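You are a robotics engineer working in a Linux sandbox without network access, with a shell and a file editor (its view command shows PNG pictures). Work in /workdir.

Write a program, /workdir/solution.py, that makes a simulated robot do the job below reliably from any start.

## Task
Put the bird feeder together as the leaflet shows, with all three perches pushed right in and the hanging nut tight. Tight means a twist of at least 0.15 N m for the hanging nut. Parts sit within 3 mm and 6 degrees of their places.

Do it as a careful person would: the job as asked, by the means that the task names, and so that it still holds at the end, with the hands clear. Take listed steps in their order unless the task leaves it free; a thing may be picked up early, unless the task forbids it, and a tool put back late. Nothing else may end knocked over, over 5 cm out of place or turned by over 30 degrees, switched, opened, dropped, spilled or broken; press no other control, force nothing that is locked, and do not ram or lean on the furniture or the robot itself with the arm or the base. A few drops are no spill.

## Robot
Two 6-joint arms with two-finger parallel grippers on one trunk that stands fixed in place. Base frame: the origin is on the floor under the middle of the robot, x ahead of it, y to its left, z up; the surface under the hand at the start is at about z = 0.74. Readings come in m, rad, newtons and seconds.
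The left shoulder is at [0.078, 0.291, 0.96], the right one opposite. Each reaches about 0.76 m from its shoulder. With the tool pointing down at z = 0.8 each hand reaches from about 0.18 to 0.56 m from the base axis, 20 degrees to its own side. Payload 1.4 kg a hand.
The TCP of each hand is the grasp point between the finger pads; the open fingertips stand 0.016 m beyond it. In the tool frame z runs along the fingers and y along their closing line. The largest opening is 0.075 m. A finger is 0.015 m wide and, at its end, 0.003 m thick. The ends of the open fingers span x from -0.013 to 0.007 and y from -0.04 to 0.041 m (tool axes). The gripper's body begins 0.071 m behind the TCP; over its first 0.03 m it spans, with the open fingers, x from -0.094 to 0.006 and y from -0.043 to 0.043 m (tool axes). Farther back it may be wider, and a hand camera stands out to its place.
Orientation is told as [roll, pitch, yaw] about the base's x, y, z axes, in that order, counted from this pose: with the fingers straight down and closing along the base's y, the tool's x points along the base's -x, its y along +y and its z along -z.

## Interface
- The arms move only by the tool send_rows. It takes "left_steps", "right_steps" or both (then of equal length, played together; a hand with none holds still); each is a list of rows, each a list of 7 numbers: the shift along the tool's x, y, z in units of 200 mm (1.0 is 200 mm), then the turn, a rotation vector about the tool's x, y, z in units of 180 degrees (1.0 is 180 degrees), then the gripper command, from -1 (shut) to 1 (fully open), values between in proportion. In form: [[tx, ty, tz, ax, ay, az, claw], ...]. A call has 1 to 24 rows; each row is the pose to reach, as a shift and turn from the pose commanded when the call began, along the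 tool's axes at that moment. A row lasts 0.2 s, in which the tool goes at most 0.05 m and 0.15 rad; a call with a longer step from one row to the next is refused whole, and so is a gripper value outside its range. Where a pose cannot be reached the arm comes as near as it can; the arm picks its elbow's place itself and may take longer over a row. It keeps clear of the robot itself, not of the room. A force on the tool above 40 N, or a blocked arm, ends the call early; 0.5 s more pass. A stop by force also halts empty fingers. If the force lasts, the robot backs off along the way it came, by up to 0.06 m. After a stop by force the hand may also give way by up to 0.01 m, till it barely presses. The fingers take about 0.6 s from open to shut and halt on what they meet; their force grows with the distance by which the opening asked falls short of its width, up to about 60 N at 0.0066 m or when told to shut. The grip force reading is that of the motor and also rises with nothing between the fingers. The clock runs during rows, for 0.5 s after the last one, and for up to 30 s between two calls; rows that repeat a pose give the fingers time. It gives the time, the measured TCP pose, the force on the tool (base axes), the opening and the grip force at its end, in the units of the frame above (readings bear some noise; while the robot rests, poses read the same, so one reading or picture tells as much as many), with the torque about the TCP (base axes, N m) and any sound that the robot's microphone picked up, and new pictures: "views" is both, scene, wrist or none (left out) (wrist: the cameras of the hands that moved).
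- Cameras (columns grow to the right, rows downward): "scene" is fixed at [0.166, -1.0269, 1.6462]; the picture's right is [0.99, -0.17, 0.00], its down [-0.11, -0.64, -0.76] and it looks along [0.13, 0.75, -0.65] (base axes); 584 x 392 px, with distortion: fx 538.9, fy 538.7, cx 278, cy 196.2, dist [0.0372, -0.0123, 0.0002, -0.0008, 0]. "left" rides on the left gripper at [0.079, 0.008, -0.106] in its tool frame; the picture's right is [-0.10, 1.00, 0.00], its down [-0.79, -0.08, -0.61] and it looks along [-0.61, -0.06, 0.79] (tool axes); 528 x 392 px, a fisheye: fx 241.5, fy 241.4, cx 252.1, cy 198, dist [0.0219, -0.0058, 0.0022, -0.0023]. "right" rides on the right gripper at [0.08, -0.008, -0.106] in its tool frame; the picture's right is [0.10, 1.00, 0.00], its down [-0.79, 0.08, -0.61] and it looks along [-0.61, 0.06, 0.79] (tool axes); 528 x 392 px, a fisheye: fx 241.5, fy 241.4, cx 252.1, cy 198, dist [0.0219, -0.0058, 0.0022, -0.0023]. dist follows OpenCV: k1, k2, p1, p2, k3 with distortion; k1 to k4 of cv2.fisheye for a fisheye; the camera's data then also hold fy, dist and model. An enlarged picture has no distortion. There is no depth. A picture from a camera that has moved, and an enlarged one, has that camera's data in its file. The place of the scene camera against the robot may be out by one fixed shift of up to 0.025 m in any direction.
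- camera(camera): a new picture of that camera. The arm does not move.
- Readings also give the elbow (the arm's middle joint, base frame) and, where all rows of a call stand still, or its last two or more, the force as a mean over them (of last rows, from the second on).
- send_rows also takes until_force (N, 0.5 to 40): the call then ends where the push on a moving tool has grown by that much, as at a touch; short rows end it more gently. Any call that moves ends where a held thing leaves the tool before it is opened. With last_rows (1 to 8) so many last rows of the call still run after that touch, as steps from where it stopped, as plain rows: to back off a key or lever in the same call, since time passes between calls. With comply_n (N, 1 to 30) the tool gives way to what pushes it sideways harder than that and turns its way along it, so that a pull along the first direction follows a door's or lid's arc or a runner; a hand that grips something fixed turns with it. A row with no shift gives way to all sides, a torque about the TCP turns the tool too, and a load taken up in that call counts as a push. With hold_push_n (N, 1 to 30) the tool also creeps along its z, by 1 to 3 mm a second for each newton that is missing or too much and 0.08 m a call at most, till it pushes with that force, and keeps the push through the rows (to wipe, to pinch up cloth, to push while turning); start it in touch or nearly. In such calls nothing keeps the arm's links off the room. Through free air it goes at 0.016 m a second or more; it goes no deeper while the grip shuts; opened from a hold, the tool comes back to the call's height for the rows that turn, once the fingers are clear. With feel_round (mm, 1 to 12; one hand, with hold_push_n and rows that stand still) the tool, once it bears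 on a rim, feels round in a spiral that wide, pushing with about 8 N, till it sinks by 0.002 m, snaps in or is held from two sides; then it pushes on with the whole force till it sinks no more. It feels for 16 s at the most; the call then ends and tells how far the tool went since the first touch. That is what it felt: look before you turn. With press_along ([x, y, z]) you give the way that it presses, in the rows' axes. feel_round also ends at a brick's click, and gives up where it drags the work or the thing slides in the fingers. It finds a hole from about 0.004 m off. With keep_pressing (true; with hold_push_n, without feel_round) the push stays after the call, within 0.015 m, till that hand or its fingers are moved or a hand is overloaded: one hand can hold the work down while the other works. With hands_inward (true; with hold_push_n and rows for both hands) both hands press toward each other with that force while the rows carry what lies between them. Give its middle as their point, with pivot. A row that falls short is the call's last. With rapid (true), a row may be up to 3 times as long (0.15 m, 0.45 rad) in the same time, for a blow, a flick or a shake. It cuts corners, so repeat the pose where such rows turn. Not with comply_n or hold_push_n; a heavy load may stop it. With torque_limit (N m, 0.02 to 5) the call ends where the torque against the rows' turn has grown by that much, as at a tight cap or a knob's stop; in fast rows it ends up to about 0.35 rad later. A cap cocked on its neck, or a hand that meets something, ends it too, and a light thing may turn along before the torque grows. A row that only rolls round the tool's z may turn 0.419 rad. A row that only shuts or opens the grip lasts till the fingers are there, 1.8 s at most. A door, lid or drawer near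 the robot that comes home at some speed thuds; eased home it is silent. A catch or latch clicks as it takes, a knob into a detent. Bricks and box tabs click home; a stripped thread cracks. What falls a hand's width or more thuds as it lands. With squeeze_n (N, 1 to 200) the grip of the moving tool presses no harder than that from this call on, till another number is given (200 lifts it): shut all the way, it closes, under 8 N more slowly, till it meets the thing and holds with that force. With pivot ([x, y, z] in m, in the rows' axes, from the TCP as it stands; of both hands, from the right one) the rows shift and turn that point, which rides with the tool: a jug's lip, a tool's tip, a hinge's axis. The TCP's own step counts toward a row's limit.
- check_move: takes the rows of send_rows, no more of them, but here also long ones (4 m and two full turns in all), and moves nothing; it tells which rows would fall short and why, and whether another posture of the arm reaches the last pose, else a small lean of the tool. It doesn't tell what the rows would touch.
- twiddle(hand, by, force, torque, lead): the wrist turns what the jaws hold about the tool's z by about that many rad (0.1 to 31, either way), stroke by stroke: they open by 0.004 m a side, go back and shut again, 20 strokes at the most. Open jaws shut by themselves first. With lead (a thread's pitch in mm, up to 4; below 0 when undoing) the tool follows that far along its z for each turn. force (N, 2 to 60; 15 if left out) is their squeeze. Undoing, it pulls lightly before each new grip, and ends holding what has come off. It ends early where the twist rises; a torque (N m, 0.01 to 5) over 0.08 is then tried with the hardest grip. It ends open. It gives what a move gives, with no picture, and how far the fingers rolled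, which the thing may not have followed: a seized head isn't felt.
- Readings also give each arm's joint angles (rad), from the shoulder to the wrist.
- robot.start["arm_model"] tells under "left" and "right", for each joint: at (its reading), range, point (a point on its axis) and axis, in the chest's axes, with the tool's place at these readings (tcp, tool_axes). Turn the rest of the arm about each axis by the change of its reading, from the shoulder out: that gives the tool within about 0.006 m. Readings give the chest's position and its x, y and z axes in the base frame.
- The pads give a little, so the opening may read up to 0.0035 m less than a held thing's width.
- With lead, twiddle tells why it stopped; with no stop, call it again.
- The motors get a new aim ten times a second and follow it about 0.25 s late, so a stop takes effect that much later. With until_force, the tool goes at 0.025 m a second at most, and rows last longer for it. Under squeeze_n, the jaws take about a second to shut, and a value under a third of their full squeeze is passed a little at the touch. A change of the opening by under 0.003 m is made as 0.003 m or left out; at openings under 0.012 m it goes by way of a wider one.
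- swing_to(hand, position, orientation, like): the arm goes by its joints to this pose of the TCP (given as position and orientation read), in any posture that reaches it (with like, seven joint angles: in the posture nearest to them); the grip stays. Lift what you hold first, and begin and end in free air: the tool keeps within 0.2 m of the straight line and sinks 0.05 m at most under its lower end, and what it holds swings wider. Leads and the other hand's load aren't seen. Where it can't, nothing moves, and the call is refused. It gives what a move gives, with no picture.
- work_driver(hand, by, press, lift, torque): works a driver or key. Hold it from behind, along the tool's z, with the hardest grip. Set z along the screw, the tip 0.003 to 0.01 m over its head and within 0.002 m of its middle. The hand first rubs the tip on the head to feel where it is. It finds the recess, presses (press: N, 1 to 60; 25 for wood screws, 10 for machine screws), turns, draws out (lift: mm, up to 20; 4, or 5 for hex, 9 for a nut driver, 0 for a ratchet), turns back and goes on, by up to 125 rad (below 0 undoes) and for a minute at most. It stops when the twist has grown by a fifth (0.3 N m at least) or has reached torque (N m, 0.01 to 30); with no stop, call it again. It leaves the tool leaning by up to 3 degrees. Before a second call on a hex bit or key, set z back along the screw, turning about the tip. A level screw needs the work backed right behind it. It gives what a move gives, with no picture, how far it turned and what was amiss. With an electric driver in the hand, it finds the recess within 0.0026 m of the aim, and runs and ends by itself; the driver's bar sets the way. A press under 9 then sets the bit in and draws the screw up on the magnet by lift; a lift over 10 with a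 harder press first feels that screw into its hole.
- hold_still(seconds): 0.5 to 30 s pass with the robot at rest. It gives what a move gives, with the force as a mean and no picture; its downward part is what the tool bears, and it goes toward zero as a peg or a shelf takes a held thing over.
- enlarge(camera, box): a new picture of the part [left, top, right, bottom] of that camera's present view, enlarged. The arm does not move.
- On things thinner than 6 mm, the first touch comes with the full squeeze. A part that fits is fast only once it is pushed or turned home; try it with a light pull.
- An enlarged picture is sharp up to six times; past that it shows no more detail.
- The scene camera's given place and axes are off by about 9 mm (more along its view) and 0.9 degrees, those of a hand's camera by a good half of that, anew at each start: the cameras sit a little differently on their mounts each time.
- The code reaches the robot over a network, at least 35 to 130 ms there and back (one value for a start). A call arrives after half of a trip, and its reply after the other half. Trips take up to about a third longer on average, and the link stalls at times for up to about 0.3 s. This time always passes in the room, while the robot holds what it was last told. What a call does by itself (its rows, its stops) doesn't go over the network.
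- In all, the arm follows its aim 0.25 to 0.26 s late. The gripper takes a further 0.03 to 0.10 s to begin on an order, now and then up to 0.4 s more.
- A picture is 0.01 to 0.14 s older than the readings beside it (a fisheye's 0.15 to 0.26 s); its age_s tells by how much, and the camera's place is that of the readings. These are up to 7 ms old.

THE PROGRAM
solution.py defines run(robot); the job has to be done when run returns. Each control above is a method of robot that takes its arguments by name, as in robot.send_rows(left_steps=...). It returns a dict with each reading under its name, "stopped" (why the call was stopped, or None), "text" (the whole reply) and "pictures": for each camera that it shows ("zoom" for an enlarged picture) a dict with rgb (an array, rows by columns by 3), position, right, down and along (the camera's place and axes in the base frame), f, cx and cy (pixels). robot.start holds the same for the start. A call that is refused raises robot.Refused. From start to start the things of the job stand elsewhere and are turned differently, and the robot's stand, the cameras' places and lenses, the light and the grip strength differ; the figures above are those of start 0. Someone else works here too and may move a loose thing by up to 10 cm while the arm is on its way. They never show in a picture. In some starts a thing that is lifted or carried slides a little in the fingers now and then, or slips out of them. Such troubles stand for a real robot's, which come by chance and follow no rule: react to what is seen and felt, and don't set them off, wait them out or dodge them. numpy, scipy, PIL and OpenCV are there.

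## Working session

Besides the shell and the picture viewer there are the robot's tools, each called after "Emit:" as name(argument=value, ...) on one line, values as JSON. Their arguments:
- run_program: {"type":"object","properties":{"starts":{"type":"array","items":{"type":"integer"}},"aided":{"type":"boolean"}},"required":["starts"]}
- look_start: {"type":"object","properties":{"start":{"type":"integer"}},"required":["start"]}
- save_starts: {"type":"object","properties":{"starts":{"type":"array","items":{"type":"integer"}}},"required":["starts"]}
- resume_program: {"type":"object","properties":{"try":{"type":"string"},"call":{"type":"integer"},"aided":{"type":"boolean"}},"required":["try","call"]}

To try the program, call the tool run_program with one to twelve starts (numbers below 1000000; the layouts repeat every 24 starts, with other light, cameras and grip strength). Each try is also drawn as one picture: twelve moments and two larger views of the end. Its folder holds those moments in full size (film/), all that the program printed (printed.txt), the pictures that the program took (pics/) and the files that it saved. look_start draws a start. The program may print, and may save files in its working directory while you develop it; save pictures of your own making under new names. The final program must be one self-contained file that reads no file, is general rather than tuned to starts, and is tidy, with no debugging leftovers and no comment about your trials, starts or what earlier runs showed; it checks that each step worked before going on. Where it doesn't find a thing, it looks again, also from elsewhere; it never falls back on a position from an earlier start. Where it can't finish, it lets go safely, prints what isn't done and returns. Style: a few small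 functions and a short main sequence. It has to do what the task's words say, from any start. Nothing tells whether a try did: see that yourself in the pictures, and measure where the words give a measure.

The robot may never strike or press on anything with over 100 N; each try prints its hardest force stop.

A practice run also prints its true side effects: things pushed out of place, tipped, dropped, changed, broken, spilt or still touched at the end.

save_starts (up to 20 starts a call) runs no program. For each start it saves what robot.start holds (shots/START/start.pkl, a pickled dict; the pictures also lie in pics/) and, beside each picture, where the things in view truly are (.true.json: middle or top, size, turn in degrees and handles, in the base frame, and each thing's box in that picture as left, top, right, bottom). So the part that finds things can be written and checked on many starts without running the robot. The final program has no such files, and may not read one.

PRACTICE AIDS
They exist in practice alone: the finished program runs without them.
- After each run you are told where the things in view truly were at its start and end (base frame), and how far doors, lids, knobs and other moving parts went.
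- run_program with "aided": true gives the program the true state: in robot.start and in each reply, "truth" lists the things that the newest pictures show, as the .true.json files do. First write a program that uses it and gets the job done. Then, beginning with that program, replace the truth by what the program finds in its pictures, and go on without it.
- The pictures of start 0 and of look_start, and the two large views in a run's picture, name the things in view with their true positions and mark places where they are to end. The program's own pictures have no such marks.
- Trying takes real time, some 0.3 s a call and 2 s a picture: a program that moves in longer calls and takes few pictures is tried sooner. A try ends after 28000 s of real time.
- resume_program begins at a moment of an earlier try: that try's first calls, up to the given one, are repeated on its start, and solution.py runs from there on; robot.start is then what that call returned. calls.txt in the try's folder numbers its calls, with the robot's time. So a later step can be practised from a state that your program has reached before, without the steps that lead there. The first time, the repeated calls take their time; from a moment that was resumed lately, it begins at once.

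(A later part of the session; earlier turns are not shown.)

```bash
cd /workdir; cat src/e_look.py
```

```text
# ---------------------------------------------------------------- finding the parts

AGREE = 0.55


def margin(arm, part):
    """How far from its believed place a part may show to this camera."""
    jacobian = part.seen_from(arm.camera)[:3]
    return 0.006 + 2.5 * np.sqrt(np.linalg.eigvalsh(jacobian @ arm.belief.cov @ jacobian.T).max())


def photograph(arm, part=None):
    """A picture from the hand's camera, enlarged on where the part may be; None if that is out of view."""
    if part is None:
        data = arm.bench.robot.camera(camera=arm.side)["pictures"][arm.side]
    else:
        points = apply(inv(arm.camera.pose) @ part.pose, part.kind.skin)
        usable = arm.lens.shows(points) & (unit(points)[:, 2] > 0.55)
        if usable.mean() < 0.4:
            return None
        pixels = arm.lens.pixels(points[usable])
        border = (margin(arm, part) / norm(points[usable]) * arm.lens.focal[0])[:, None]
        low, high = (pixels - border).min(0), (pixels + border).max(0)
        half = np.clip((high - low).max() / 2, 44, 150)
        middle = np.clip((low + high) / 2, half, arm.lens.size - half - 1)
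        corners = np.r_[middle - half, middle + half].astype(int).tolist()
        data = arm.bench.robot.enlarge(camera=arm.side, box=corners)["pictures"]["zoom"]
    picture = Picture(data)
    arm.read(picture.read_pose @ inv(arm.mount))
    return picture


def blockers(arm, part=None):
    """The solids that may hide the part from this camera, with their poses in the camera's frame."""
    found = [solid for hand in arm.bench.arms if part is not hand.tips for solid in hand.solids()]
    found.append(([Hull(box(*arm.bench.PLATFORM.T / MM))], SAME))
    eye, whole = arm.camera.pose[:3, 3], part.parent if part in (arm.bench.rod, arm.bench.lugs) else part
    for other in arm.bench.parts:
        if other.known and other is not whole and not other.kind.clear:
            if part is None or norm(np.cross(other.middle - eye, unit(part.middle - eye))) < (
                    other.kind.radius + 1.5 * part.kind.radius):
                found.append((other.kind.solids, other.pose))
    return [(solids, inv(arm.camera.pose) @ pose) for solids, pose in found]


def turnings(pose, kind):
    """Stacks of the poses that come from turning this one about the vertical."""
    middle, period = apply(pose, kind.middle), kind.period if abs(pose[2, 2]) > 0.98 else 2 * pi
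    turns = frame(middle, np.outer(np.arange(-18, 18) * period / 36, Z)) @ frame(-middle) @ pose
    return np.split(turns, 2) if period else [turns[:1]]


def measure(arm, part, picture, turning=()):
    """Finds the part in the picture near where it is believed, or in any turn of some poses, and updates the belief.
    Tells whether it is there, or gives None if too little of it can show."""
    camera, kind, hiding = arm.camera.pose, part.kind, blockers(arm, part)
    crop = Crop(picture, kind, inv(camera) @ part.pose, margin(arm, part))

    def expected():
        rows, sight = both(camera).T @ part.seen_from(arm.camera), apply(inv(camera), part.middle)
        to_origin = lever((inv(camera) @ part.pose)[:3, 3] - sight)
        noise = to_origin @ np.diag(np.repeat([0.12 * MM, 0.15 * MM / kind.radius], 3) ** 2) @ to_origin.T
        noise[:3, :3] += np.outer(sight, sight) * 0.004 ** 2
        return rows, rows @ arm.belief.cov @ rows.T + noise

    def trial(start):
        part.local = start
        prior, (jacobian, doubt) = inv(camera) @ part.pose, expected()
        _, pose, left_open = scan(crop, kind, prior[None], doubt, hiding)
        pose, information, agreement = fit(crop, kind, sift(crop, kind, pose, left_open, hiding), prior, doubt, hiding)
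        return agreement, start, jacobian, doubt, twist_between(prior, pose), information

    before = part.local
    starts = [before @ inv(part.pose) @ stack[scan(crop, kind, inv(camera) @ stack, expected()[1], hiding)[0]]
              for pose in turning for stack in turnings(pose, kind)]
    agreement, start, jacobian, doubt, twist, information = best(map(trial, starts or [before]))
    seen = bool(agreement > AGREE and twist @ solve(doubt, twist) < 40)
    part.local = start if seen else before
    if seen:
        arm.belief.update(jacobian, doubt, twist, information)
    return seen if information.any() else None


def look(arm, part):
    """Measures a part in a new picture; if it isn't as believed, allows that it or the arm is a little off."""
    picture = photograph(arm, part)
    seen = picture and measure(arm, part, picture)
    if seen is False and part in arm.bench.parts:
        before = arm.belief.cov.copy()
        arm.loosen(np.diag(np.r_[np.zeros(arm.PLAY.start), 4 * arm.PLAY_SIZE] ** 2))
        part.loosen(spread(4, 4, 4, 6, 6, 6) if part.parent else spread(6, 6, 0, 0, 0, 8 * bool(part.kind.period)))
        seen = measure(arm, part, photograph(arm, part) or picture, [part.pose] * (not part.parent and part.kind is not DISH))
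        if not seen:
            arm.belief.cov = before
    return seen


def likely_places(arm, part, picture):
    """The two places at which the picture best shows a part's colour: on the arm's half of the board, or,
    for a part that has strayed, also beside the board, in the dish, and below where it was last."""
    bench, kind = arm.bench, part.kind
    height = 0.015 if kind is DISH else apply(kind.rest, kind.middle)[2]
    hiding = [(solids, pose) for solids, pose in blockers(arm) if not part.strayed or solids is not DISH.solids]
    spots = colour_spots(from_above(picture, arm.camera.pose, height, hiding, bench.board), kind, part.strayed)
    outside = (abs(GRID - bench.board.mean(0)) - np.ptp(bench.board, axis=0) / 2).max(-1)
    ignored = [other for other in bench.parts if other.rides_on(part) or not other.known] + bench.cradles
    if part.strayed:
        spots *= np.clip(0.8 - 5 * outside, 0, 1)
        spots += 0.3 * np.exp(-(norm(GRID - part.middle[:2]) / 0.04) ** 2)
        ignored.append(bench.dish)
    else:
        spots[(outside > 0.03) | (GRID[..., 1] * arm.outward < -0.01 - kind.radius)] = 0
    spots[bench.distance(np.dstack([GRID, np.full(spots.shape, BOARD + 0.015)]), ignored, False) < 0.006] = 0
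    for _ in range(2):
        if spots.max() > 0.12:
            yield (place := GRID.reshape(-1, 2)[spots.argmax()])
            spots[norm(GRID - place) < max(0.03, 0.7 * kind.radius)] = 0


def try_place(arm, part, place):
    """Tells whether a part shows near this place: at rest on the board, or lying anyhow if it has strayed."""
    kind = part.kind
    part.rest(*place, spot_of(part.pose, kind)[2], 4 + 0.12 * kind.radius / MM)
    poses = [part.pose]
    if part.strayed:
        ground = arm.bench.ground(place) + FLOOR * (norm(place - arm.bench.dish.middle[:2]) < 0.06)
        poses = [frame((*place, ground)) @ kind.lying(tilt) for tilt in kind.falls]
        part.place(None, poses[0], spread(10, 10, 5, 7, 7, 10))
    aim_along(arm, part)
    close = photograph(arm, part)
    return bool(close and measure(arm, part, close, poses))


def examine(bench, part):
    """Makes out from close by how a part that has strayed lies; tells whether a look from another side bears it out."""
    arm, sides = nearest(bench, part), []
    park(arm.other)
    for _ in range(3):
        watch_over(arm, part.middle, sides)
        if sides and look(arm, part):
            return all(norm(other.middle - part.middle) > 0.011 for other in bench.perches if other.known and other is not part)
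        if not try_place(arm, part, part.middle[:2]):
            break
        sides.append(unit(arm.camera.pose[:3, 3] - part.middle))
    return False


def search(arm, wanted):
    """Looks from where the hand is for those of these parts whose place isn't known."""
    picture = photograph(arm)
    for part in [part for part in wanted if not part.known]:
        last_seen, start = (part.parent, part.local), arm.joints
        for place in list(likely_places(arm, part, picture)):
            part.known = try_place(arm, part, place) and (not part.strayed or examine(arm.bench, part))
            if part.known:
                break
            part.parent, part.local = last_seen
        if norm(arm.joints - start) > 0.01:
            picture = photograph(arm)


def aim_along(arm, part):
    """Notes that a part's place was read off this camera's picture, so that it shares the camera's errors."""
    change = np.eye(len(arm.belief.cov))
    carried = (lever(part.pose[:3, 3] - arm.camera.pose[:3, 3]) @ arm.camera.jacobian())[:3]
    sight = part.pose[:3, 3] - arm.camera.pose[:3, 3]
    change[part.errors][:2] += (carried - np.outer(sight / sight[2], carried[2]))[:2]
    arm.belief.cov = change @ arm.belief.cov @ change.T


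def hand_poses(at, yaws, tilts, rolls=0.0):
    """Poses of the tool at a point; with a positive tilt the camera rises over that point."""
    return chain(frame(at), spin(Z, yaws), FINGERS_DOWN, spin(Y, tilts), spin(X, rolls))


def lookouts(arm):
    """Poses of the tool from which its camera overlooks the board; the arm parks at the first."""
    return [hand_poses((x, arm.outward * y, z), arm.outward * yaw, tilt)[0] for x, y, z, yaw, tilt in (
        (0.3, 0.33, 1.0, 0, -0.05), (0.38, 0.22, 1.04, -0.4, -0.35), (0.45, 0.33, 1.0, 0, -0.3),
        (0.3, 0.12, 1.0, -0.5, -0.05))]


def park(*arms):
    """Takes arms to their side, as far as the way is free; twice, as one may first be in the other's way."""
    for arm in arms * len(arms):
        home = lookouts(arm)[0]
        if abs(arm.joints - arm.joints_for(home)).max() > 0.15:
            arm.try_travel(home)


def watch(arm, point, prefer, distances=(0.19, 0.25, 0.32)):
    """Brings the camera to see a point past the fingers, from the free place that gets the best mark for its joint
    angles, the way to the camera and its distance. Tells whether there was such a place."""
    if any(part.kind is ROOF for part in arm.held):
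        sights = unit(array([(-0.04, 0, 1)]))
    else:
        sights = unit(array([(-0.25, 0, 1), (-0.7, 0.65, 0.75), (-0.7, -0.65, 0.75)]))[:3 if arm.gap < 0.02 else 1]
    aimed = frame(-arm.mount[:3, 3] - np.multiply.outer(distances, sights))
    poses = chain(hand_poses(point, angles(18), np.arange(-1.3, 0.61, 0.19), np.arange(-0.9, 1, 0.3)), aimed)
    joints, eyes = arm.joints_for(poses), (poses @ arm.mount)[:, :3, 3] - point
    leeway = arm.leeway(joints)
    marks = np.where(leeway > 0.1, prefer(np.nan_to_num(joints), unit(eyes), norm(eyes)) + np.minimum(leeway, 0.3), -99)
    ranked = np.argsort(-marks)[:min((marks > -99).sum(), 1500)]
    sight_lines = point + eyes[ranked, None] * np.linspace(0.2, 0.9, 8)[:, None]
    room = arm.bench.distance(sight_lines, arm.held + arm.other.held, arm.bench.calibrated)
    open_view = (np.minimum(room, arm.other.distance(sight_lines)) / norm(sight_lines - point)).min(1, initial=0.25)
    marks = marks[ranked] + 5 * open_view
    ranked = ranked[np.argsort(-marks)[:(open_view > 0).sum()]]
    for batch in np.array_split(ranked, 10):
        free = batch[arm.clearance(joints[batch]) > 0.022] if len(batch) else []
        if len(free) and arm.try_travel(poses[free[0]]):
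            return True
    return False


def watch_across(arm, point, axis, steep):
    """Brings the camera to see a point from close by, across this axis, and about this steeply from above."""
    return watch(arm, point, lambda joints, ways, distances: -abs(ways @ axis) - 0.5 * abs(ways[:, 2] - steep)
                 - 4 * distances - 0.05 * norm(joints - arm.joints))


def watch_near(arm, point, pose):
    """Brings the camera to see a point from a posture close to that for this pose, so that their errors are alike."""
    near = arm.joints_for(pose)
    return watch(arm, point, lambda joints, ways, distances: -norm(joints - near) - 2 * distances)


def watch_over(arm, point, sides=()):
    """Brings the camera to see a point from half above, and not from these sides."""
    def prefer(joints, ways, distances):
        alike = (ways @ np.reshape(sides, (-1, 3)).T).max(1, initial=0.75)
        return -3 * abs(ways[:, 2] - 0.75) - 3 * abs(distances - 0.25) - 0.3 * norm(joints - arm.joints) - 6 * alike

    return watch(arm, point, prefer)


def nearest(bench, part):
    return min(bench.arms, key=lambda arm: norm(arm.linkage.points[0] - part.middle))


def sweep(bench, wanted):
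    """Searches for these parts over where they were lost, from where the hands are, and from the lookouts;
    tells whether all were found."""
    for part in wanted:
        if part.strayed and not part.known and watch_over(arm := nearest(bench, part), part.middle):
            search(arm, [part])
    views = [(arm, None) for arm in bench.arms] + [(arm, pose) for arm in bench.arms for pose in lookouts(arm)[::-1]]
    for arm, pose in views:
        if all(part.known for part in wanted):
            break
        if pose is not None:
            park(arm.other)
            arm.try_travel(pose)
        search(arm, wanted)
    return all(part.known for part in wanted)


def take_stock(bench, parts):
    """Looks whether those of these parts that are loose are still where they were, and finds those that aren't."""
    for part in parts:
        if part.known and part.parent is None:
            arm = min(bench.arms, key=lambda arm: norm(arm.pose[:3, 3] - part.middle))
            riders = [rider for rider in (bench.roof, bench.collar) if rider.parent is part]
            if look(arm, part) is False and not any(
                    look(eye, thing) for eye, thing in [(arm.other, part)] + [(arm, rider) for rider in riders]):
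                part.lose()
    if not sweep(bench, parts):
        raise Trouble("cannot find the " + next(part.kind.name for part in parts if not part.known))


def calibrate(arm):
    """Looks at the dish from postures far apart, which shows the errors of the arm's joints and camera."""
    dish, visited = arm.bench.dish, [arm.joints]

    def novelty(joints, ways, distances):
        return cdist(joints, visited).min(1) - 0.25 * norm(joints - arm.joints) - 3 * distances - 9 * (ways[:, 2] < 0.6)

    for _ in range(6):
        if watch(arm, dish.pose[:3, 3] + 0.02 * Z, novelty, (0.3, 0.34, 0.38)):
            visited.append(arm.joints)
            if look(arm, dish) is False:
                take_stock(arm.bench, [dish])


def outline_board(bench, greys):
    """Puts the board where these maps from above are grey, with other colours round it."""
    size = (BOARD_SIZE / 0.0025).astype(int)
    kernel = np.pad(np.ones(size), 12, constant_values=-2)
    score = cv2.filter2D(np.sign(np.sum(greys, 0)).astype(np.float32), -1, kernel, borderType=cv2.BORDER_CONSTANT)
    bench.board = GRID.reshape(-1, 2)[score.argmax()] + np.outer((-0.5, 0.5), BOARD_SIZE)


def survey(bench):
    """Learns the errors of both arms, and finds the board."""
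    for arm in bench.arms:
        for pose in lookouts(arm)[:2] * (arm.claw == 1):
            arm.travel(pose)
            if look(arm, arm.tips):
                break
        arm.grip(0)
    take_stock(bench, [bench.dish])
    greys = []
    for arm in bench.arms:
        park(arm.other)
        calibrate(arm)
        for pose in lookouts(arm)[1::-1]:
            arm.travel(pose)
            colour = from_above(photograph(arm), arm.camera.pose, 0, blockers(arm), bench.board)
            greys.append(np.where(norm(colour) < 0.25, 1.5, -1.0 * (colour[..., 0] < 9)))
    outline_board(bench, greys)


def find_parts(bench):
    """Finds all parts, and notes the cradles in which the perches lie."""
    take_stock(bench, bench.parts)
    bench.calibrated = True
    bench.perches.sort(key=lambda perch: norm(perch.middle - bench.dish.middle))
    for perch, cradles in zip(bench.perches, bench.cradles):
        cradles.place(perch, SAME, spread(0.1, 0.1, 0.1, 0.1, 0.1, 0.1))
        cradles.attach(None)
```

```bash
cd /workdir; cat src/f_handle.py
```

```text
# ---------------------------------------------------------------- handling

ROUND = spin(Z, angles(18))


class Grip:
    """Ways to hold a part: poses of the tool in its frame, turns that leave it the same, width, squeeze,
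    how much wider the fingers open, poses that are second best, and poses for a part that has fallen over."""

    def __init__(self, poses, turns, width, squeeze, slack=22, makeshift=(), righting=()):
        self.poses, self.worth = array([*poses, *makeshift]), np.repeat([1, 0.4], [len(poses), len(makeshift)])
        self.righting = array([*poses, *righting])
        self.turns, self.width, self.squeeze = turns, width * MM, squeeze
        self.gap = min((width + slack) * MM, OPEN)

    def holds(self, arm):
        return arm.claw == -1 and abs(arm.gap - self.width + 0.001) < 0.004


def tip_grips(heights, tilts, yaws=0.0, across=SAME):
    """Poses of the tool that hold with the ends of the fingers at these heights of a part's axis."""
    return chain(shift(Z, array(heights) * MM), across, hand_poses(0 * Z, yaws, array(tilts) * DEG), shift(Z, -0.01))


def side_grips(heights, tilts):
    """Tip grips in which the hand leans toward the part's x, with its camera on top or below."""
    return np.vstack([tip_grips(heights, tilts), tip_grips(heights, -array(tilts), pi)])


GRIPS = {
    DISH: Grip(tip_grips((160, 177), (-30, -15, 0), angles(18)), SAME[None], 6, 60),
    CONE: Grip(np.vstack([tip_grips(9.5, (12, 16, 20)), tip_grips(11, (-10, -25))]), ROUND, 38, 35,
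               righting=side_grips(6, (40, 50, 65, 75, 85, 95, 110, 135))),
    COLLAR: Grip(tip_grips(46, (-30, 12, 16, 20), angles(18)[:6]), THIRDS, 56, 55,
                 righting=side_grips((30, 46), (45, 60, 75, 90, 135))),
    PERCH: Grip(tip_grips(49.5, (-25, -15, -5, 5, 12), pi, inv(LYING)), spin(Z, angles(36)), 12, 60, 8,
                tip_grips(49.5, (-10, 0), (0, pi), inv(LYING)) @ shift(Z, -0.004)),
    TUBE: Grip(tip_grips((55, 70), (-55, -40, -25, -10)), ROUND, 54.6, 20, righting=side_grips(55, (45, 60, 75))),
    ROOF: Grip(tip_grips(26, (-45, -30, -15, 0, 12)), ROUND, 25.2, 45),
    NUT: Grip(tip_grips(6, (-130, -110, -95, -80, -70, 70, 90, 110, 130)), ROUND, 26, 45, 18,
              righting=side_grips(6, (25, 40))),
}


def rate_ways(arm, part, way, holds, grip=None):
    """The marks for bringing a part along a way, for each turn and hold."""
    grip = grip or GRIPS[part.kind]
    return arm.rate(way @ (grip.turns[:, None] @ holds)[:, :, None], [grip.gap, grip.width], part)


def approach(tools, length):
    """These poses of the tool, drawn back as steeply as the pads allow."""
    across = tools[..., :3, 1]
    return frame(unit(Z - across * across[..., 2:]) * length) @ tools


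def rate_grasps(arm, part, holds):
    """The marks for taking a part where it is, for each turn and hold."""
    grip = GRIPS[part.kind]
    tools = part.pose @ grip.turns[:, None] @ holds
    return arm.rate(np.stack([approach(tools, 0.045), tools], 2), [grip.gap, grip.width], part)


def from_over(pose):
    return shift(Z, array([0.045, 0])) @ pose


def plan_carry(bench, part, way, detour=0.0):
    """The mark, arm and hold for picking a part up and bringing it along a way. A hold that can only be taken
    after the part has been moved counts with the share `detour`."""
    plans, holds = [], GRIPS[part.kind].poses
    ends = [rate_ways(arm, part, way, holds).max(0) * GRIPS[part.kind].worth for arm in bench.arms]
    for arm, marks in zip(bench.arms, array(ends)):
        if marks.any():
            marks[marks > 0] *= rate_grasps(arm, part, holds[marks > 0]).max(0)
        plans.append((marks.max(), arm, holds[marks.argmax()]))
    if detour * np.max(ends) > best(plans)[0]:
        lifted = max(rate_grasps(arm, part, holds).max() for arm in bench.arms)
        plans.append((detour * np.max(ends) * lifted ** 0.3, None, None))
    return best(plans)


def open_for(arm, part, joints):
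    """Opens the fingers round a part, a little wider than they need if there is room in this posture."""
    gaps = np.minimum(GRIPS[part.kind].gap + array([0, 0.005, 0.01]), OPEN)
    arm.grip(max(gaps, key=lambda gap: gap + min(3 * (arm.clearance(joints[None], [gap], part)[0] - 0.002), 0)))


def grasp(arm, part, hold):
    """Shuts the hand on a part."""
    grip, marks = GRIPS[part.kind], rate_grasps(arm, part, hold[None])
    if not marks.any():
        raise Trouble("the %s arm cannot reach the %s" % (arm.side, part.kind.name))
    hold = grip.turns[marks.argmax()] @ hold
    open_for(arm, part, arm.joints_for(part.pose @ hold))
    arm.travel(approach(part.pose @ hold, 0.045))
    for length in (0.02, 0):
        if not look(arm, part):
            raise Trouble("cannot see the " + part.kind.name)
        arm.settle(approach(part.pose @ hold, length), 1.3 * MM + 0.1 * length)
    arm.grip(0, grip.squeeze)
    if not grip.holds(arm):
        raise Trouble("missed the " + part.kind.name)
    part.picked_at, arm.gripped = None if part.strayed else part.pose, arm.gap
    part.place(arm, inv(hold), spread(0.1, 0.4, 0.1, 1, 0.1, 1))
    allow_slide(part, 2)


def allow_slide(part, size):
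    """Allows that a held part has slid by some millimetres, and as many degrees, between the pads."""
    part.loosen(spread(*size * array([1, 0.1, 1, 0.3, 1.3, 0.3])), shift(Z, 0.01))
    part.loosen(spread(0, 0, 0, 0, 0, 1.3 * size * bool(part.kind.period)), part.local)


def pick(arm, part, hold, lift=0.045):
    grasp(arm, part, hold)
    arm.settle(shift(Z, lift) @ arm.pose, 3 * MM)
    if not look(arm, part):
        raise Trouble("lost the " + part.kind.name)


class Track:
    """A straight way of a held part along the z of a frame fixed on another part; stations are heights on it."""

    def __init__(self, arm, part, base, frames, stations):
        self.arm, self.part, self.base, grip = arm, part, base, GRIPS[part.kind]
        ways = base.pose @ chain(frames, grip.turns)[:, None] @ shift(Z, array(stations))
        marks = arm.rate(ways @ inv(part.local), [grip.gap, grip.width], part, 4 * MM)
        if marks.max() == 0:
            raise Trouble("the %s arm cannot bring the %s there" % (arm.side, part.kind.name))
        self.frame = chain(frames, grip.turns)[marks.argmax()]
        self.up = (base.pose @ self.frame)[2, :3] * [1, 1, 0]
        self.aside = shift(self.up, 0.8 * MM)      # a level part dips as it starts to move

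    def tool(self, height, sway=SAME):
        return self.base.pose @ self.frame @ shift(Z, height) @ self.aside @ sway @ inv(self.part.local)

    @property
    def height(self):
        return (inv(self.base.pose @ self.frame) @ self.part.pose)[2, 3]

    def settle(self, height, within):
        self.arm.settle(self.tool(height), within, self.part.local[:3, 3], self.part.pose[:3, 2])

    def sink(self, stop):
        """Goes down in short steps as long as the part follows; tells whether it got there."""
        for k, height in enumerate(np.r_[np.arange(self.height - 0.006, stop, -0.006), stop - 0.002, stop - 0.003]):
            self.arm.glide(self.tool(height), 0.25, -min(k, 1) * self.part.pose[:3, 2])
            if self.height < stop + 0.001 or self.height > height + 0.0045:
                break
        return self.height < stop + 0.002

    def wiggle(self, stop):
        """Presses lightly while it leads the part round in a spiral, and turns a keyed one to and fro;
        tells whether the part then goes down."""
        t = np.linspace(0, 1, 100)
        spiral = 2.5 * MM * np.sin(pi * t ** 1.5) * np.exp(8j * pi * t)
        turns = np.sin(6 * pi * t) * 3.5 * DEG * (self.part.kind is COLLAR)
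        poses = self.tool(self.height, frame(np.c_[spiral.real, spiral.imag, 0 * t], np.outer(turns, Z)))
        self.arm.follow(self.arm.joints_for(poses), 0.25, -3.5 * self.part.pose[:3, 2], rows=28)
        return self.sink(stop)

    def probe(self, start, stop):
        """Tries again from this height, a little aside or turned; tells whether the part went down anywhere."""
        first, ring = self.aside, np.arctan2(self.up[1], self.up[0]) + array([0, 1, -1, 2, -2, 3]) * pi / 3
        asides = frame(2.7 * MM * np.c_[np.cos(ring), np.sin(ring), 0 * ring])
        for aside in spin(Z, array([2.5, -2.5, 5, -5]) * DEG) if self.part.kind is COLLAR else asides:
            self.arm.glide(self.tool(start), 0.25, 0 * Z)
            self.aside = first @ aside
            self.settle(start, MM)
            if self.sink(stop):
                return True
        self.aside = first
        return False


def let_go(arm, part, parent):
    part.attach(parent)
    open_for(arm, part, arm.joints)
    arm.withdraw()


def look_over(arm, parts):
    """Looks at parts that stand together, from half above; tells whether the first was seen."""
    watch_over(arm, parts[0].middle * [1, 1, 0] + Z * (BOARD + 0.04))
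    return [look(arm, part) for part in parts][0]


def find_lugs(arm):
    """Looks closely at the lugs, which alone show how the dish is turned."""
    dish, lugs = arm.bench.dish, arm.bench.lugs
    if look_over(arm, [dish]) and (picture := photograph(arm, lugs)):
        dish.loosen(spread(0, 0, 0, 0, 0, 3))
        measure(arm, lugs, picture, [lugs.pose])
        dish.local, lugs.local = lugs.pose, SAME


def set_down(arm, part, goals):
    """Sets a held part down at the easiest of these poses."""
    grip = GRIPS[part.kind]
    goals = chain(goals, grip.turns)
    marks = arm.rate(from_over(goals[:, None]) @ inv(part.local), [grip.gap, grip.width], part, 4 * MM)
    goal = goals[marks.argmax()]
    arm.travel(shift(Z, 0.02) @ goal @ inv(part.local))
    allow_slide(part, 2)
    look(arm, part)
    arm.settle(shift(Z, 0.006) @ goal @ inv(part.local), 2 * MM)
    arm.glide(shift(Z, -0.002) @ goal @ inv(part.local), 0.15)
    let_go(arm, part, None)
    part.rest_again(5)
    part.strayed = False
    if not look_over(arm, [other for other in (arm.bench.collar,) if other.parent is part] + [part]):
        part.lose()
        take_stock(arm.bench, [part])


def any_spots(bench):
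    return bench.dice.uniform([bench.board[0, 0], -0.35, -pi], [bench.board[1, 0], 0.35, pi], (900, 3))


def free_places(bench, part, spots, tilt=None):
    """The poses for those spots (x, y, yaw) at which a part, with all that rides on it, would stand free on the board:
    at rest, or at this tilt."""
    rest = part.kind.lying(np.arccos(part.kind.rest[2, 2]) if tilt is None else tilt)
    load = [other for other in bench.parts if other.known and other.rides_on(part)]
    skin = apply(rest @ inv(part.pose), np.vstack([apply(other.pose, other.kind.skin) for other in load]))
    skin = np.vstack([skin * [share, share, 1] for share in (0.3, 0.65, 1)])
    on_board = (abs(spots[:, :2] - bench.board.mean(0)) < BOARD_SIZE / 2 - 0.6 * part.kind.bulk[0][1] - 0.015).all(1)
    poses = frame(spots[on_board] * [1, 1, 0] + Z * BOARD, spots[on_board] * Z)
    standing = apply(poses, skin[skin[:, 2] < 0.09])
    room = np.minimum(bench.distance(standing, load, room=False), bench.distance(standing + 0.03 * Z, load))
    return poses[room.min(1, initial=1) > 0.012] @ rest


def arrange(bench, part, mark):
    """Moves a part to the place on the board that gets the best mark, unless its mark is good already."""
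    here, spots, top, chosen = part.local, any_spots(bench), 1.5 * mark(), None
    for _ in range(3 * int(top < 1.5 * bench.good)):
        for goal in free_places(bench, part, spots)[:120]:
            part.local = goal
            worth = mark()
            part.local = here
            if worth > top:
                ease, arm, hold = plan_carry(bench, part, from_over(goal))
                if worth * ease ** 0.3 > top:
                    top, chosen = worth * ease ** 0.3, (arm, hold, goal)
        spots = bench.dice.normal(spot_of(chosen[2], part.kind), [0.02, 0.02, 0.25], (25, 3)) if chosen else any_spots(bench)
    if chosen:
        arm, hold, goal = chosen
        pick(arm, part, hold, 0.02)
        set_down(arm, part, goal)
        park(arm)


def is_amiss(bench, part):
    """Whether a part has fallen over, or into the dish."""
    tilt = np.arccos(np.clip(part.pose[2, 2], -1, 1)) - np.arccos(part.kind.rest[2, 2])
    return part.strayed and not part.parent and (abs(tilt) > 10 * DEG or norm((part.middle - bench.dish.middle)[:2]) < 0.08)


def pick_up_fallen(bench, part):
    """Sets a part that is amiss back on the board: at rest, or leaning so little that it rights itself,
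    or else at least in a better place to do so."""
    kind, holds, plans = part.kind, GRIPS[part.kind].righting, []
    takes = [rate_grasps(arm, part, holds).max(0) for arm in bench.arms]
    leans = [lean * DEG for lean in (20, 35, 50) if kind.rest is SAME and lean < 25 + 30 * (kind in (CONE, ROOF))]
    for rank, tilt in enumerate([None, *leans, *(fall for fall in kind.falls if kind.rest is SAME and abs(fall) > 1)]):
        for goal in free_places(bench, part, any_spots(bench), tilt)[:40]:
            for arm, take in zip(bench.arms, takes):
                if take.any():
                    marks = rate_ways(arm, part, from_over(goal), holds[take > 0]).max(0) * take[take > 0]
                    worth = marks.max() * 0.4 ** rank / (1 + 3 * norm(goal[:2, 3] - part.middle[:2]))
                    plans.append((worth, arm, holds[take > 0][marks.argmax()], goal))
    if not any(plan[0] for plan in plans):
        raise Trouble("cannot pick up the fallen " + kind.name)
    _, arm, hold, goal = best(plans)
    on_rod = norm((part.middle - bench.dish.middle)[:2]) < 0.02
    pick(arm, part, hold, BOARD + ROD_TOP + 0.01 - part.pose[2, 3] if on_rod else 0.045)
    set_down(arm, part, goal)
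    park(arm)


def prepare(bench, part, plan, outlook=lambda: 1):
    """Moves the feeder, while its rod is free, and then the part, if that makes for a better plan; gives the plan."""
    if not bench.roof.rides_on(bench.dish):
        arrange(bench, bench.dish, lambda: (ahead := outlook()) and ahead * plan(0.15)[0])
    arrange(bench, part, lambda: plan(0)[0])
    mark, *how = plan(0)
    if mark == 0 or outlook() == 0:
        raise Trouble("there is no room or reach for the " + part.kind.name)
    return how
```

```bash
cd /workdir; cat src/g_perch.py src/h_job.py
```

```text
# ---------------------------------------------------------------- fitting parts

HOME, MOUTH = 30 * MM, 48 * MM                     # how far out a tenon's tip is when home, and a socket's mouth
OVER = ROD_TOP + 7 * MM

# Heights over the board at which a part meets its fit, is let go, and sits.
HEIGHTS = {kind: array(heights) * MM for kind, heights in {
    CONE: (182, 52, 13.5), COLLAR: (26, 13.5, 13.5), TUBE: (72.5, 63.5, 63.5), ROOF: (168, 139.5, 139.5),
    NUT: (182, 178, 178)}.items()}
NUT_SEAT, PITCH = 172.3 * MM, 1 * MM
EYE_GRIP = Grip(tip_grips(25, (0, -10), pi / 2), spin(Z, angles(24)), 5.1, 40, 35)


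def doubt_across(part, base):
    """How unsure the part's place against its base is, across its own axis."""
    rows = (both(part.pose).T @ part.seen_from(base))[:2]
    return np.sqrt(np.linalg.eigvalsh(rows @ part.belief.cov @ rows.T).max())


def enter(track, meet, depth, marks):
    """Brings a held part onto or into its base at this height, and so much deeper. It looks at the part and at
    these marks, with the other hand too if need be; where the part bears on a rim, it backs off and tries again."""
    arm, part, eyes = track.arm, track.part, [track.arm]
    for attempt in range(5):
        track.settle(meet + 0.007, 1.5 * MM)
        allow_slide(part, 1)
        seen = []
        for eye in eyes:
            look(eye, part)
            seen += [look(eye, mark) for mark in marks]
        if attempt in (1, 3) or attempt == 0 and (doubt_across(part, track.base) > 0.6 * MM or not any(seen)):
            arm.other.grip(0)
            point = apply(track.base.pose @ track.frame, Z * (meet + 0.007))
            if watch_across(arm.other, point, part.pose[:3, 2], 0.6 if part.kind is PERCH else 0.1):
                eyes = [arm, arm.other]
                seen += [look(arm.other, mark) for mark in marks]
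                look(arm.other, part)
        if False in seen and not any(seen):
            raise Trouble("cannot see the feeder")
        track.settle(meet + 0.003, 0.7 * MM)
        if track.sink(meet - depth) or track.wiggle(meet - depth) or track.probe(meet + 0.003, meet - depth):
            return
        arm.bench.dish.loosen(spread(1, 1, 0, 0, 0, 1))
    raise Trouble("the %s does not go in" % part.kind.name)


def confirm(arm, part, marks):
    """Looks at a part on the feeder, from elsewhere too if need be; tells whether it is where it is believed.
    A perch is looked at from its side."""
    axis = part.pose[:3, 2] * (part.kind is PERCH)
    for steep in (0.7, 0.4) if axis.any() else (None, 0.7, 0.3):
        if steep is None or watch(arm, part.middle, lambda joints, ways, distances: -3 * (
                abs(ways @ axis) + abs(ways[:, 2] - steep) + abs(distances - 0.22)) - 0.2 * norm(joints - arm.joints)):
            if [look(arm, thing) for thing in marks + [part]][-1]:
                return True
    return False


def check_seat(arm, part, marks, limits):
    """Makes sure that a part is within these limits of its seat, where it is believed, and gives how far off it is.
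    One that was felt to go home need not show there, if it shows nowhere else."""
    base, seat, felt = part.parent, part.local, part.known
    part.known = True
    if not confirm(arm, part, marks):
        part.lose()
        if not sweep(arm.bench, [part]):
            if not felt:
                raise Trouble("cannot find the " + part.kind.name)
            part.place(base, seat, spread(1, 1, 1, 2, 2, 5))
        part.attach(base)
    off = inv(seat) @ part.local
    askew = off[2, 2] < np.cos(9 * DEG) or part.kind is COLLAR and abs(wrap(turned(Z, X, off[:3, 0]), COLLAR.period)) > 7 * DEG
    part.known, part.strayed = True, bool(askew or (abs(off[:3, 3]) > limits).any())
    if part.strayed:
        part.attach(None)
        raise Trouble("the %s is not in its place" % part.kind.name)
    return off[:3, 3]


def plan_perch(bench, perch, detour):
    taken = [other.local[:3, 2] for other in bench.perches if other.parent is bench.collar]
    way = shift(Z, array([MOUTH + 0.012, HOME]))
    return best((*plan_carry(bench, perch, bench.collar.pose @ socket @ way, detour), socket)
                for socket in SOCKETS if all(axis @ socket[:3, 2] < 0.5 for axis in taken))


def fit_perch(bench, perch):
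    collar = bench.collar
    if perch.parent is not collar:
        arm, hold, socket = prepare(bench, perch, lambda detour: plan_perch(bench, perch, detour))
        pick(arm, perch, hold)
        track = Track(arm, perch, collar, socket, [MOUTH + 0.012, HOME])
        watch_near(arm, collar.middle + 0.02 * Z, track.tool(MOUTH))
        if not any([look(arm, part) for part in (collar, bench.dish)]):
            raise Trouble("cannot see the feeder")
        arm.travel(track.tool(MOUTH + 0.017))
        with suppress(Slip):
            enter(track, MOUTH, MOUTH - HOME - 0.004, [collar, bench.dish])
            arm.glide(track.tool(HOME), 0.25, 0 * Z)
            arm.press(-4 * perch.pose[:3, 2])
        let_go(arm, perch, collar)
        if is_home(arm, perch, socket):
            return
    push_home(bench, perch)


def is_home(arm, perch, socket):
    """Measures whether a perch that has just been pushed is right in."""
    bench = arm.bench
    perch.place(bench.collar, socket @ shift(Z, HOME), spread(0.4, 0.4, 3, 3, 3, 0.1), socket @ shift(Z, MOUTH - 0.004))
    bench.dish.loosen(spread(1.5, 1.5, 0, 0, 0, 1))
    return check_seat(arm, perch, [bench.collar], array([4, 4, 15]) * MM)[2] < 2 * MM


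def beyond(perch, gap):
    return frame(apply(perch.pose, Z * (74 * MM + gap)))


def plan_push(bench, perch):
    """The mark, the arm, and the tool's pose against the fingertips, for pushing on the end of a perch."""
    inward = -perch.pose[:3, 2]
    tools = hand_poses(0 * Z, angles(18), np.arange(-0.9, 0.7, 0.25), (-0.5, 0, 0.5)) @ shift(Z, -0.01)
    tools = tools[(tools[:, :3, 2] @ inward > -0.3) & (tools[:, :3, 0] @ inward > -0.4)]
    marks = [arm.rate(array([beyond(perch, 0.02), beyond(perch, 0)]) @ tools[:, None], [0], perch) for arm in bench.arms]
    return best((row.max(), arm, tools[row.argmax()]) for row, arm in zip(marks, bench.arms))


def push_home(bench, perch):
    """Pushes on the end of a perch with shut fingertips; the perches fit loosely, and work their way out in time."""
    mark, arm, tool = plan_push(bench, perch)
    arm.grip(0)
    if mark > 0:
        arm.travel(beyond(perch, 0.02) @ tool)
        if not any([look(arm, part) for part in (bench.dish, perch)]):
            raise Trouble("cannot see the feeder")
        arm.settle(beyond(perch, 0.013) @ tool, 2 * MM)
        arm.glide(shift(Z, MM) @ beyond(perch, -MM) @ tool, 0.15)
        arm.glide(beyond(perch, 0.02) @ tool)
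    if not is_home(arm, perch, max(SOCKETS, key=lambda socket: socket[:3, 2] @ perch.local[:3, 2])):
        raise Trouble("a perch does not go right in")


def plan_stack(bench, part, detour):
    return plan_carry(bench, part, bench.dish.pose @ shift(Z, np.linspace(OVER, HEIGHTS[part.kind][1], 3)), detour)


def plan_turning(bench):
    """The mark, the arm, and the tool's pose against the nut at the start of half a turn clockwise."""
    way = bench.dish.pose @ shift(Z, HEIGHTS[NUT][2]) @ spin(Z, -np.linspace(0, pi, 7))
    rated = [(rate_ways(arm, bench.nut, way, EYE_GRIP.poses, EYE_GRIP), arm) for arm in bench.arms]
    return best((marks.max(), arm, chain(EYE_GRIP.turns, EYE_GRIP.poses)[marks.argmax()]) for marks, arm in rated)


def last_steps(bench):
    """How well the nut can be put on and turned, and the perches be pushed, where the feeder stands."""
    mark = min(1, 2 * plan_turning(bench)[0])
    for perch in bench.perches:
        mark = mark and min(mark, 3 * plan_push(bench, perch)[0])
    return mark and min(mark, 8 * plan_stack(bench, bench.nut, 0.2)[0])


def stack(bench, part):
    dish, (meet, stop, seat) = bench.dish, HEIGHTS[part.kind]
    if part.rides_on(dish):
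        return
    arm, hold = prepare(bench, part, lambda detour: plan_stack(bench, part, detour),
                        lambda: last_steps(bench) if part is bench.roof else 1)
    if part is bench.collar:
        find_lugs(arm)
    pick(arm, part, hold)
    base = bench.collar if part is bench.tube else dish
    track = Track(arm, part, base, shift(Z, -FLOOR * (base is not dish)), np.linspace(OVER, stop, 3))
    marks = [other for other in (bench.collar, bench.roof, dish) if other.rides_on(dish)]
    watch_near(arm, bench.rod.pose[:3, 3] - 0.06 * Z, track.tool(OVER))
    if not any([look(arm, other) for other in marks + [bench.rod]]):
        raise Trouble("cannot see the feeder")
    arm.travel(track.tool(OVER + 0.006))
    try:
        with suppress(Slip):
            lower(track, marks)
    except Trouble:
        arm.glide(track.tool(OVER + 0.006))
        raise
    let_go(arm, part, base)
    turn = turned(Z, X, part.local[:3, 0]) if part is bench.nut else turned(Z, X, track.frame[:3, 0])
    part.place(base, frame(track.frame[:3, 3] + Z * seat, Z * turn), spread(0.6, 0.6, 2, 1.5, 1.5, 3))
    check_seat(arm, part, marks[-1:], 4.5 * MM)


def lower(track, marks):
    """Brings a held part from over the rod down to where it is let go."""
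    arm, part, (meet, stop, _) = track.arm, track.part, HEIGHTS[track.part.kind]
    if meet < 0.1:
        allow_slide(part, 1)
        look(arm, part)
        arm.glide(track.tool(meet + 0.025))
    enter(track, meet, min(meet - stop, 0.012), marks + [arm.bench.rod] * int(meet > 0.1))
    if stop < meet - 0.013:
        park(arm.other)
        arm.glide(track.tool(stop + 0.008), 0.3)
        if not track.sink(stop):
            raise Trouble("the %s does not go down" % part.kind.name)


def tighten(bench, nut):
    """Turns the nut by its eye, half a turn at a time, until the wrist feels it tight."""
    dish, (mark, arm, first) = bench.dish, plan_turning(bench)
    if mark == 0:
        raise Trouble("cannot reach the nut's eye")

    def tool(turn):
        return dish.pose @ shift(Z, nut.local[2, 3]) @ spin(Z, -turn) @ first

    def reached(pose):
        return turned(Z, pose[:3, 1], tool(pi / 2)[:3, 1]) + pi / 2

    def swing(turn, **options):
        return arm.follow(arm.joints_for(tool(np.linspace(reached(arm.pose), turn, 40))), **options)

    arm.grip(EYE_GRIP.gap)
    way = arm.way_out(tool(np.linspace(0, pi, 7)))
    arm.travel(arm.pose_at(way[-1]))
    if not [look(arm, part) for part in (nut, bench.roof)][-1]:
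        raise Trouble("cannot see the feeder")
    arm.follow(arm.way_out([tool(reached(arm.pose))])[::-1], 0.3)
    stops = 0
    for _ in range(18):
        start = (turned(Z, nut.local[:3, 0], first[:3, 1]) + 0.3) % pi - 0.3
        swing(start)
        look(arm, bench.roof)
        arm.settle(tool(start), 1.2 * MM)
        arm.grip(0, EYE_GRIP.squeeze)
        if not EYE_GRIP.holds(arm):
            raise Trouble("missed the nut's eye")
        stopped = swing(pi, push=-4 * Z, torque_limit=0.3)
        turn = reached(arm.pose) - start
        arm.grip(EYE_GRIP.gap)
        height = max(nut.local[2, 3] - PITCH * turn / 2 / pi, NUT_SEAT)
        nut.place(dish, frame(Z * height, Z * (turned(Z, X, first[:3, 1]) - start - turn)), spread(0.2, 0.2, 1, 0.2, 0.2, 5))
        dish.loosen(spread(1, 1, 0, 0, 0, 2))
        stops = (stops + 1) * stopped
        if stops == 2:
            break
    way = arm.way_out(tool(np.linspace(0, pi, 7)))
    swing(reached(arm.pose_at(way[0])))
    arm.follow(way, 0.3)
    confirm(arm, nut, [bench.roof])
    if stops < 2 or nut.local[2, 3] > NUT_SEAT + 2.5 * MM:
        raise Trouble("the nut does not get tight")


# ---------------------------------------------------------------- the job

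def free_hands(bench):
    """Puts back what a hand still holds, and takes both hands away."""
    for arm in sorted(bench.arms, key=lambda arm: len(arm.held)):
        for part in [part for part in arm.held if part.parent is arm]:
            set_down(arm, part, free_places(bench, part, any_spots(bench))[:40] if part.picked_at is None else part.picked_at)
        if arm.clearance(arm.joints[None])[0] < 0.005:
            arm.grip(min(arm.gap + 0.02, OPEN))
            arm.withdraw()
        park(arm)
    park(*bench.arms)


def lower_and_open(bench):
    """The last resort: brings what a hand holds straight down until it touches, and lets go of it."""
    for arm in bench.arms:
        if arm.held:
            drop = min(apply(part.pose, part.kind.skin)[:, 2].min() for part in arm.held) - BOARD
            path = arm.line(shift(Z, -drop) @ arm.pose)
            arm.follow(path[np.isfinite(path).all(1)], 0.3, until_force=6)
            let_go(arm, next(part for part in arm.held if part.parent is arm), None)


def do_step(bench, step, part):
    if any(arm.held for arm in bench.arms):
        take_stock(bench, [bench.dish])
    free_hands(bench)
    take_stock(bench, bench.parts)
    for fallen in bench.parts * 3:
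        if is_amiss(bench, fallen):
            pick_up_fallen(bench, fallen)
    step(bench, part)


def attempt(action, bench, *details):
    """Tries an action several times, by and by asking for an easier layout; tells whether it worked."""
    for arm in bench.arms:
        arm.shunned = []
    for bench.good in (0.15, 0.15, 0.15, 0.25, 0.25, 0.35, 0.35):
        try:
            action(bench, *details)
            return True
        except Trouble as why:
            print("trouble:", why)
            for arm in bench.arms:
                arm.shunned += [] if isinstance(why, Slip) else [arm.joints]
    return False


def steps(bench):
    """The leaflet's steps; at the end the perches are pushed home once more."""
    perches = [(fit_perch, perch) for perch in bench.perches]
    return [(stack, bench.cone), (stack, bench.collar), *perches, (stack, bench.tube), (stack, bench.roof),
            (stack, bench.nut), (tighten, bench.nut), *perches]


def run(robot):
    bench = Bench(robot)
    ready = attempt(survey, bench) and attempt(find_parts, bench)
    to_do = steps(bench)
    while ready and to_do and attempt(do_step, bench, *to_do[0]):
        to_do.pop(0)
    if not attempt(free_hands, bench):
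        attempt(lower_and_open, bench)
    for step, part in to_do:
        print("not done: %s (%s)" % (step.__name__.replace("_", " "), part.kind.name))
```

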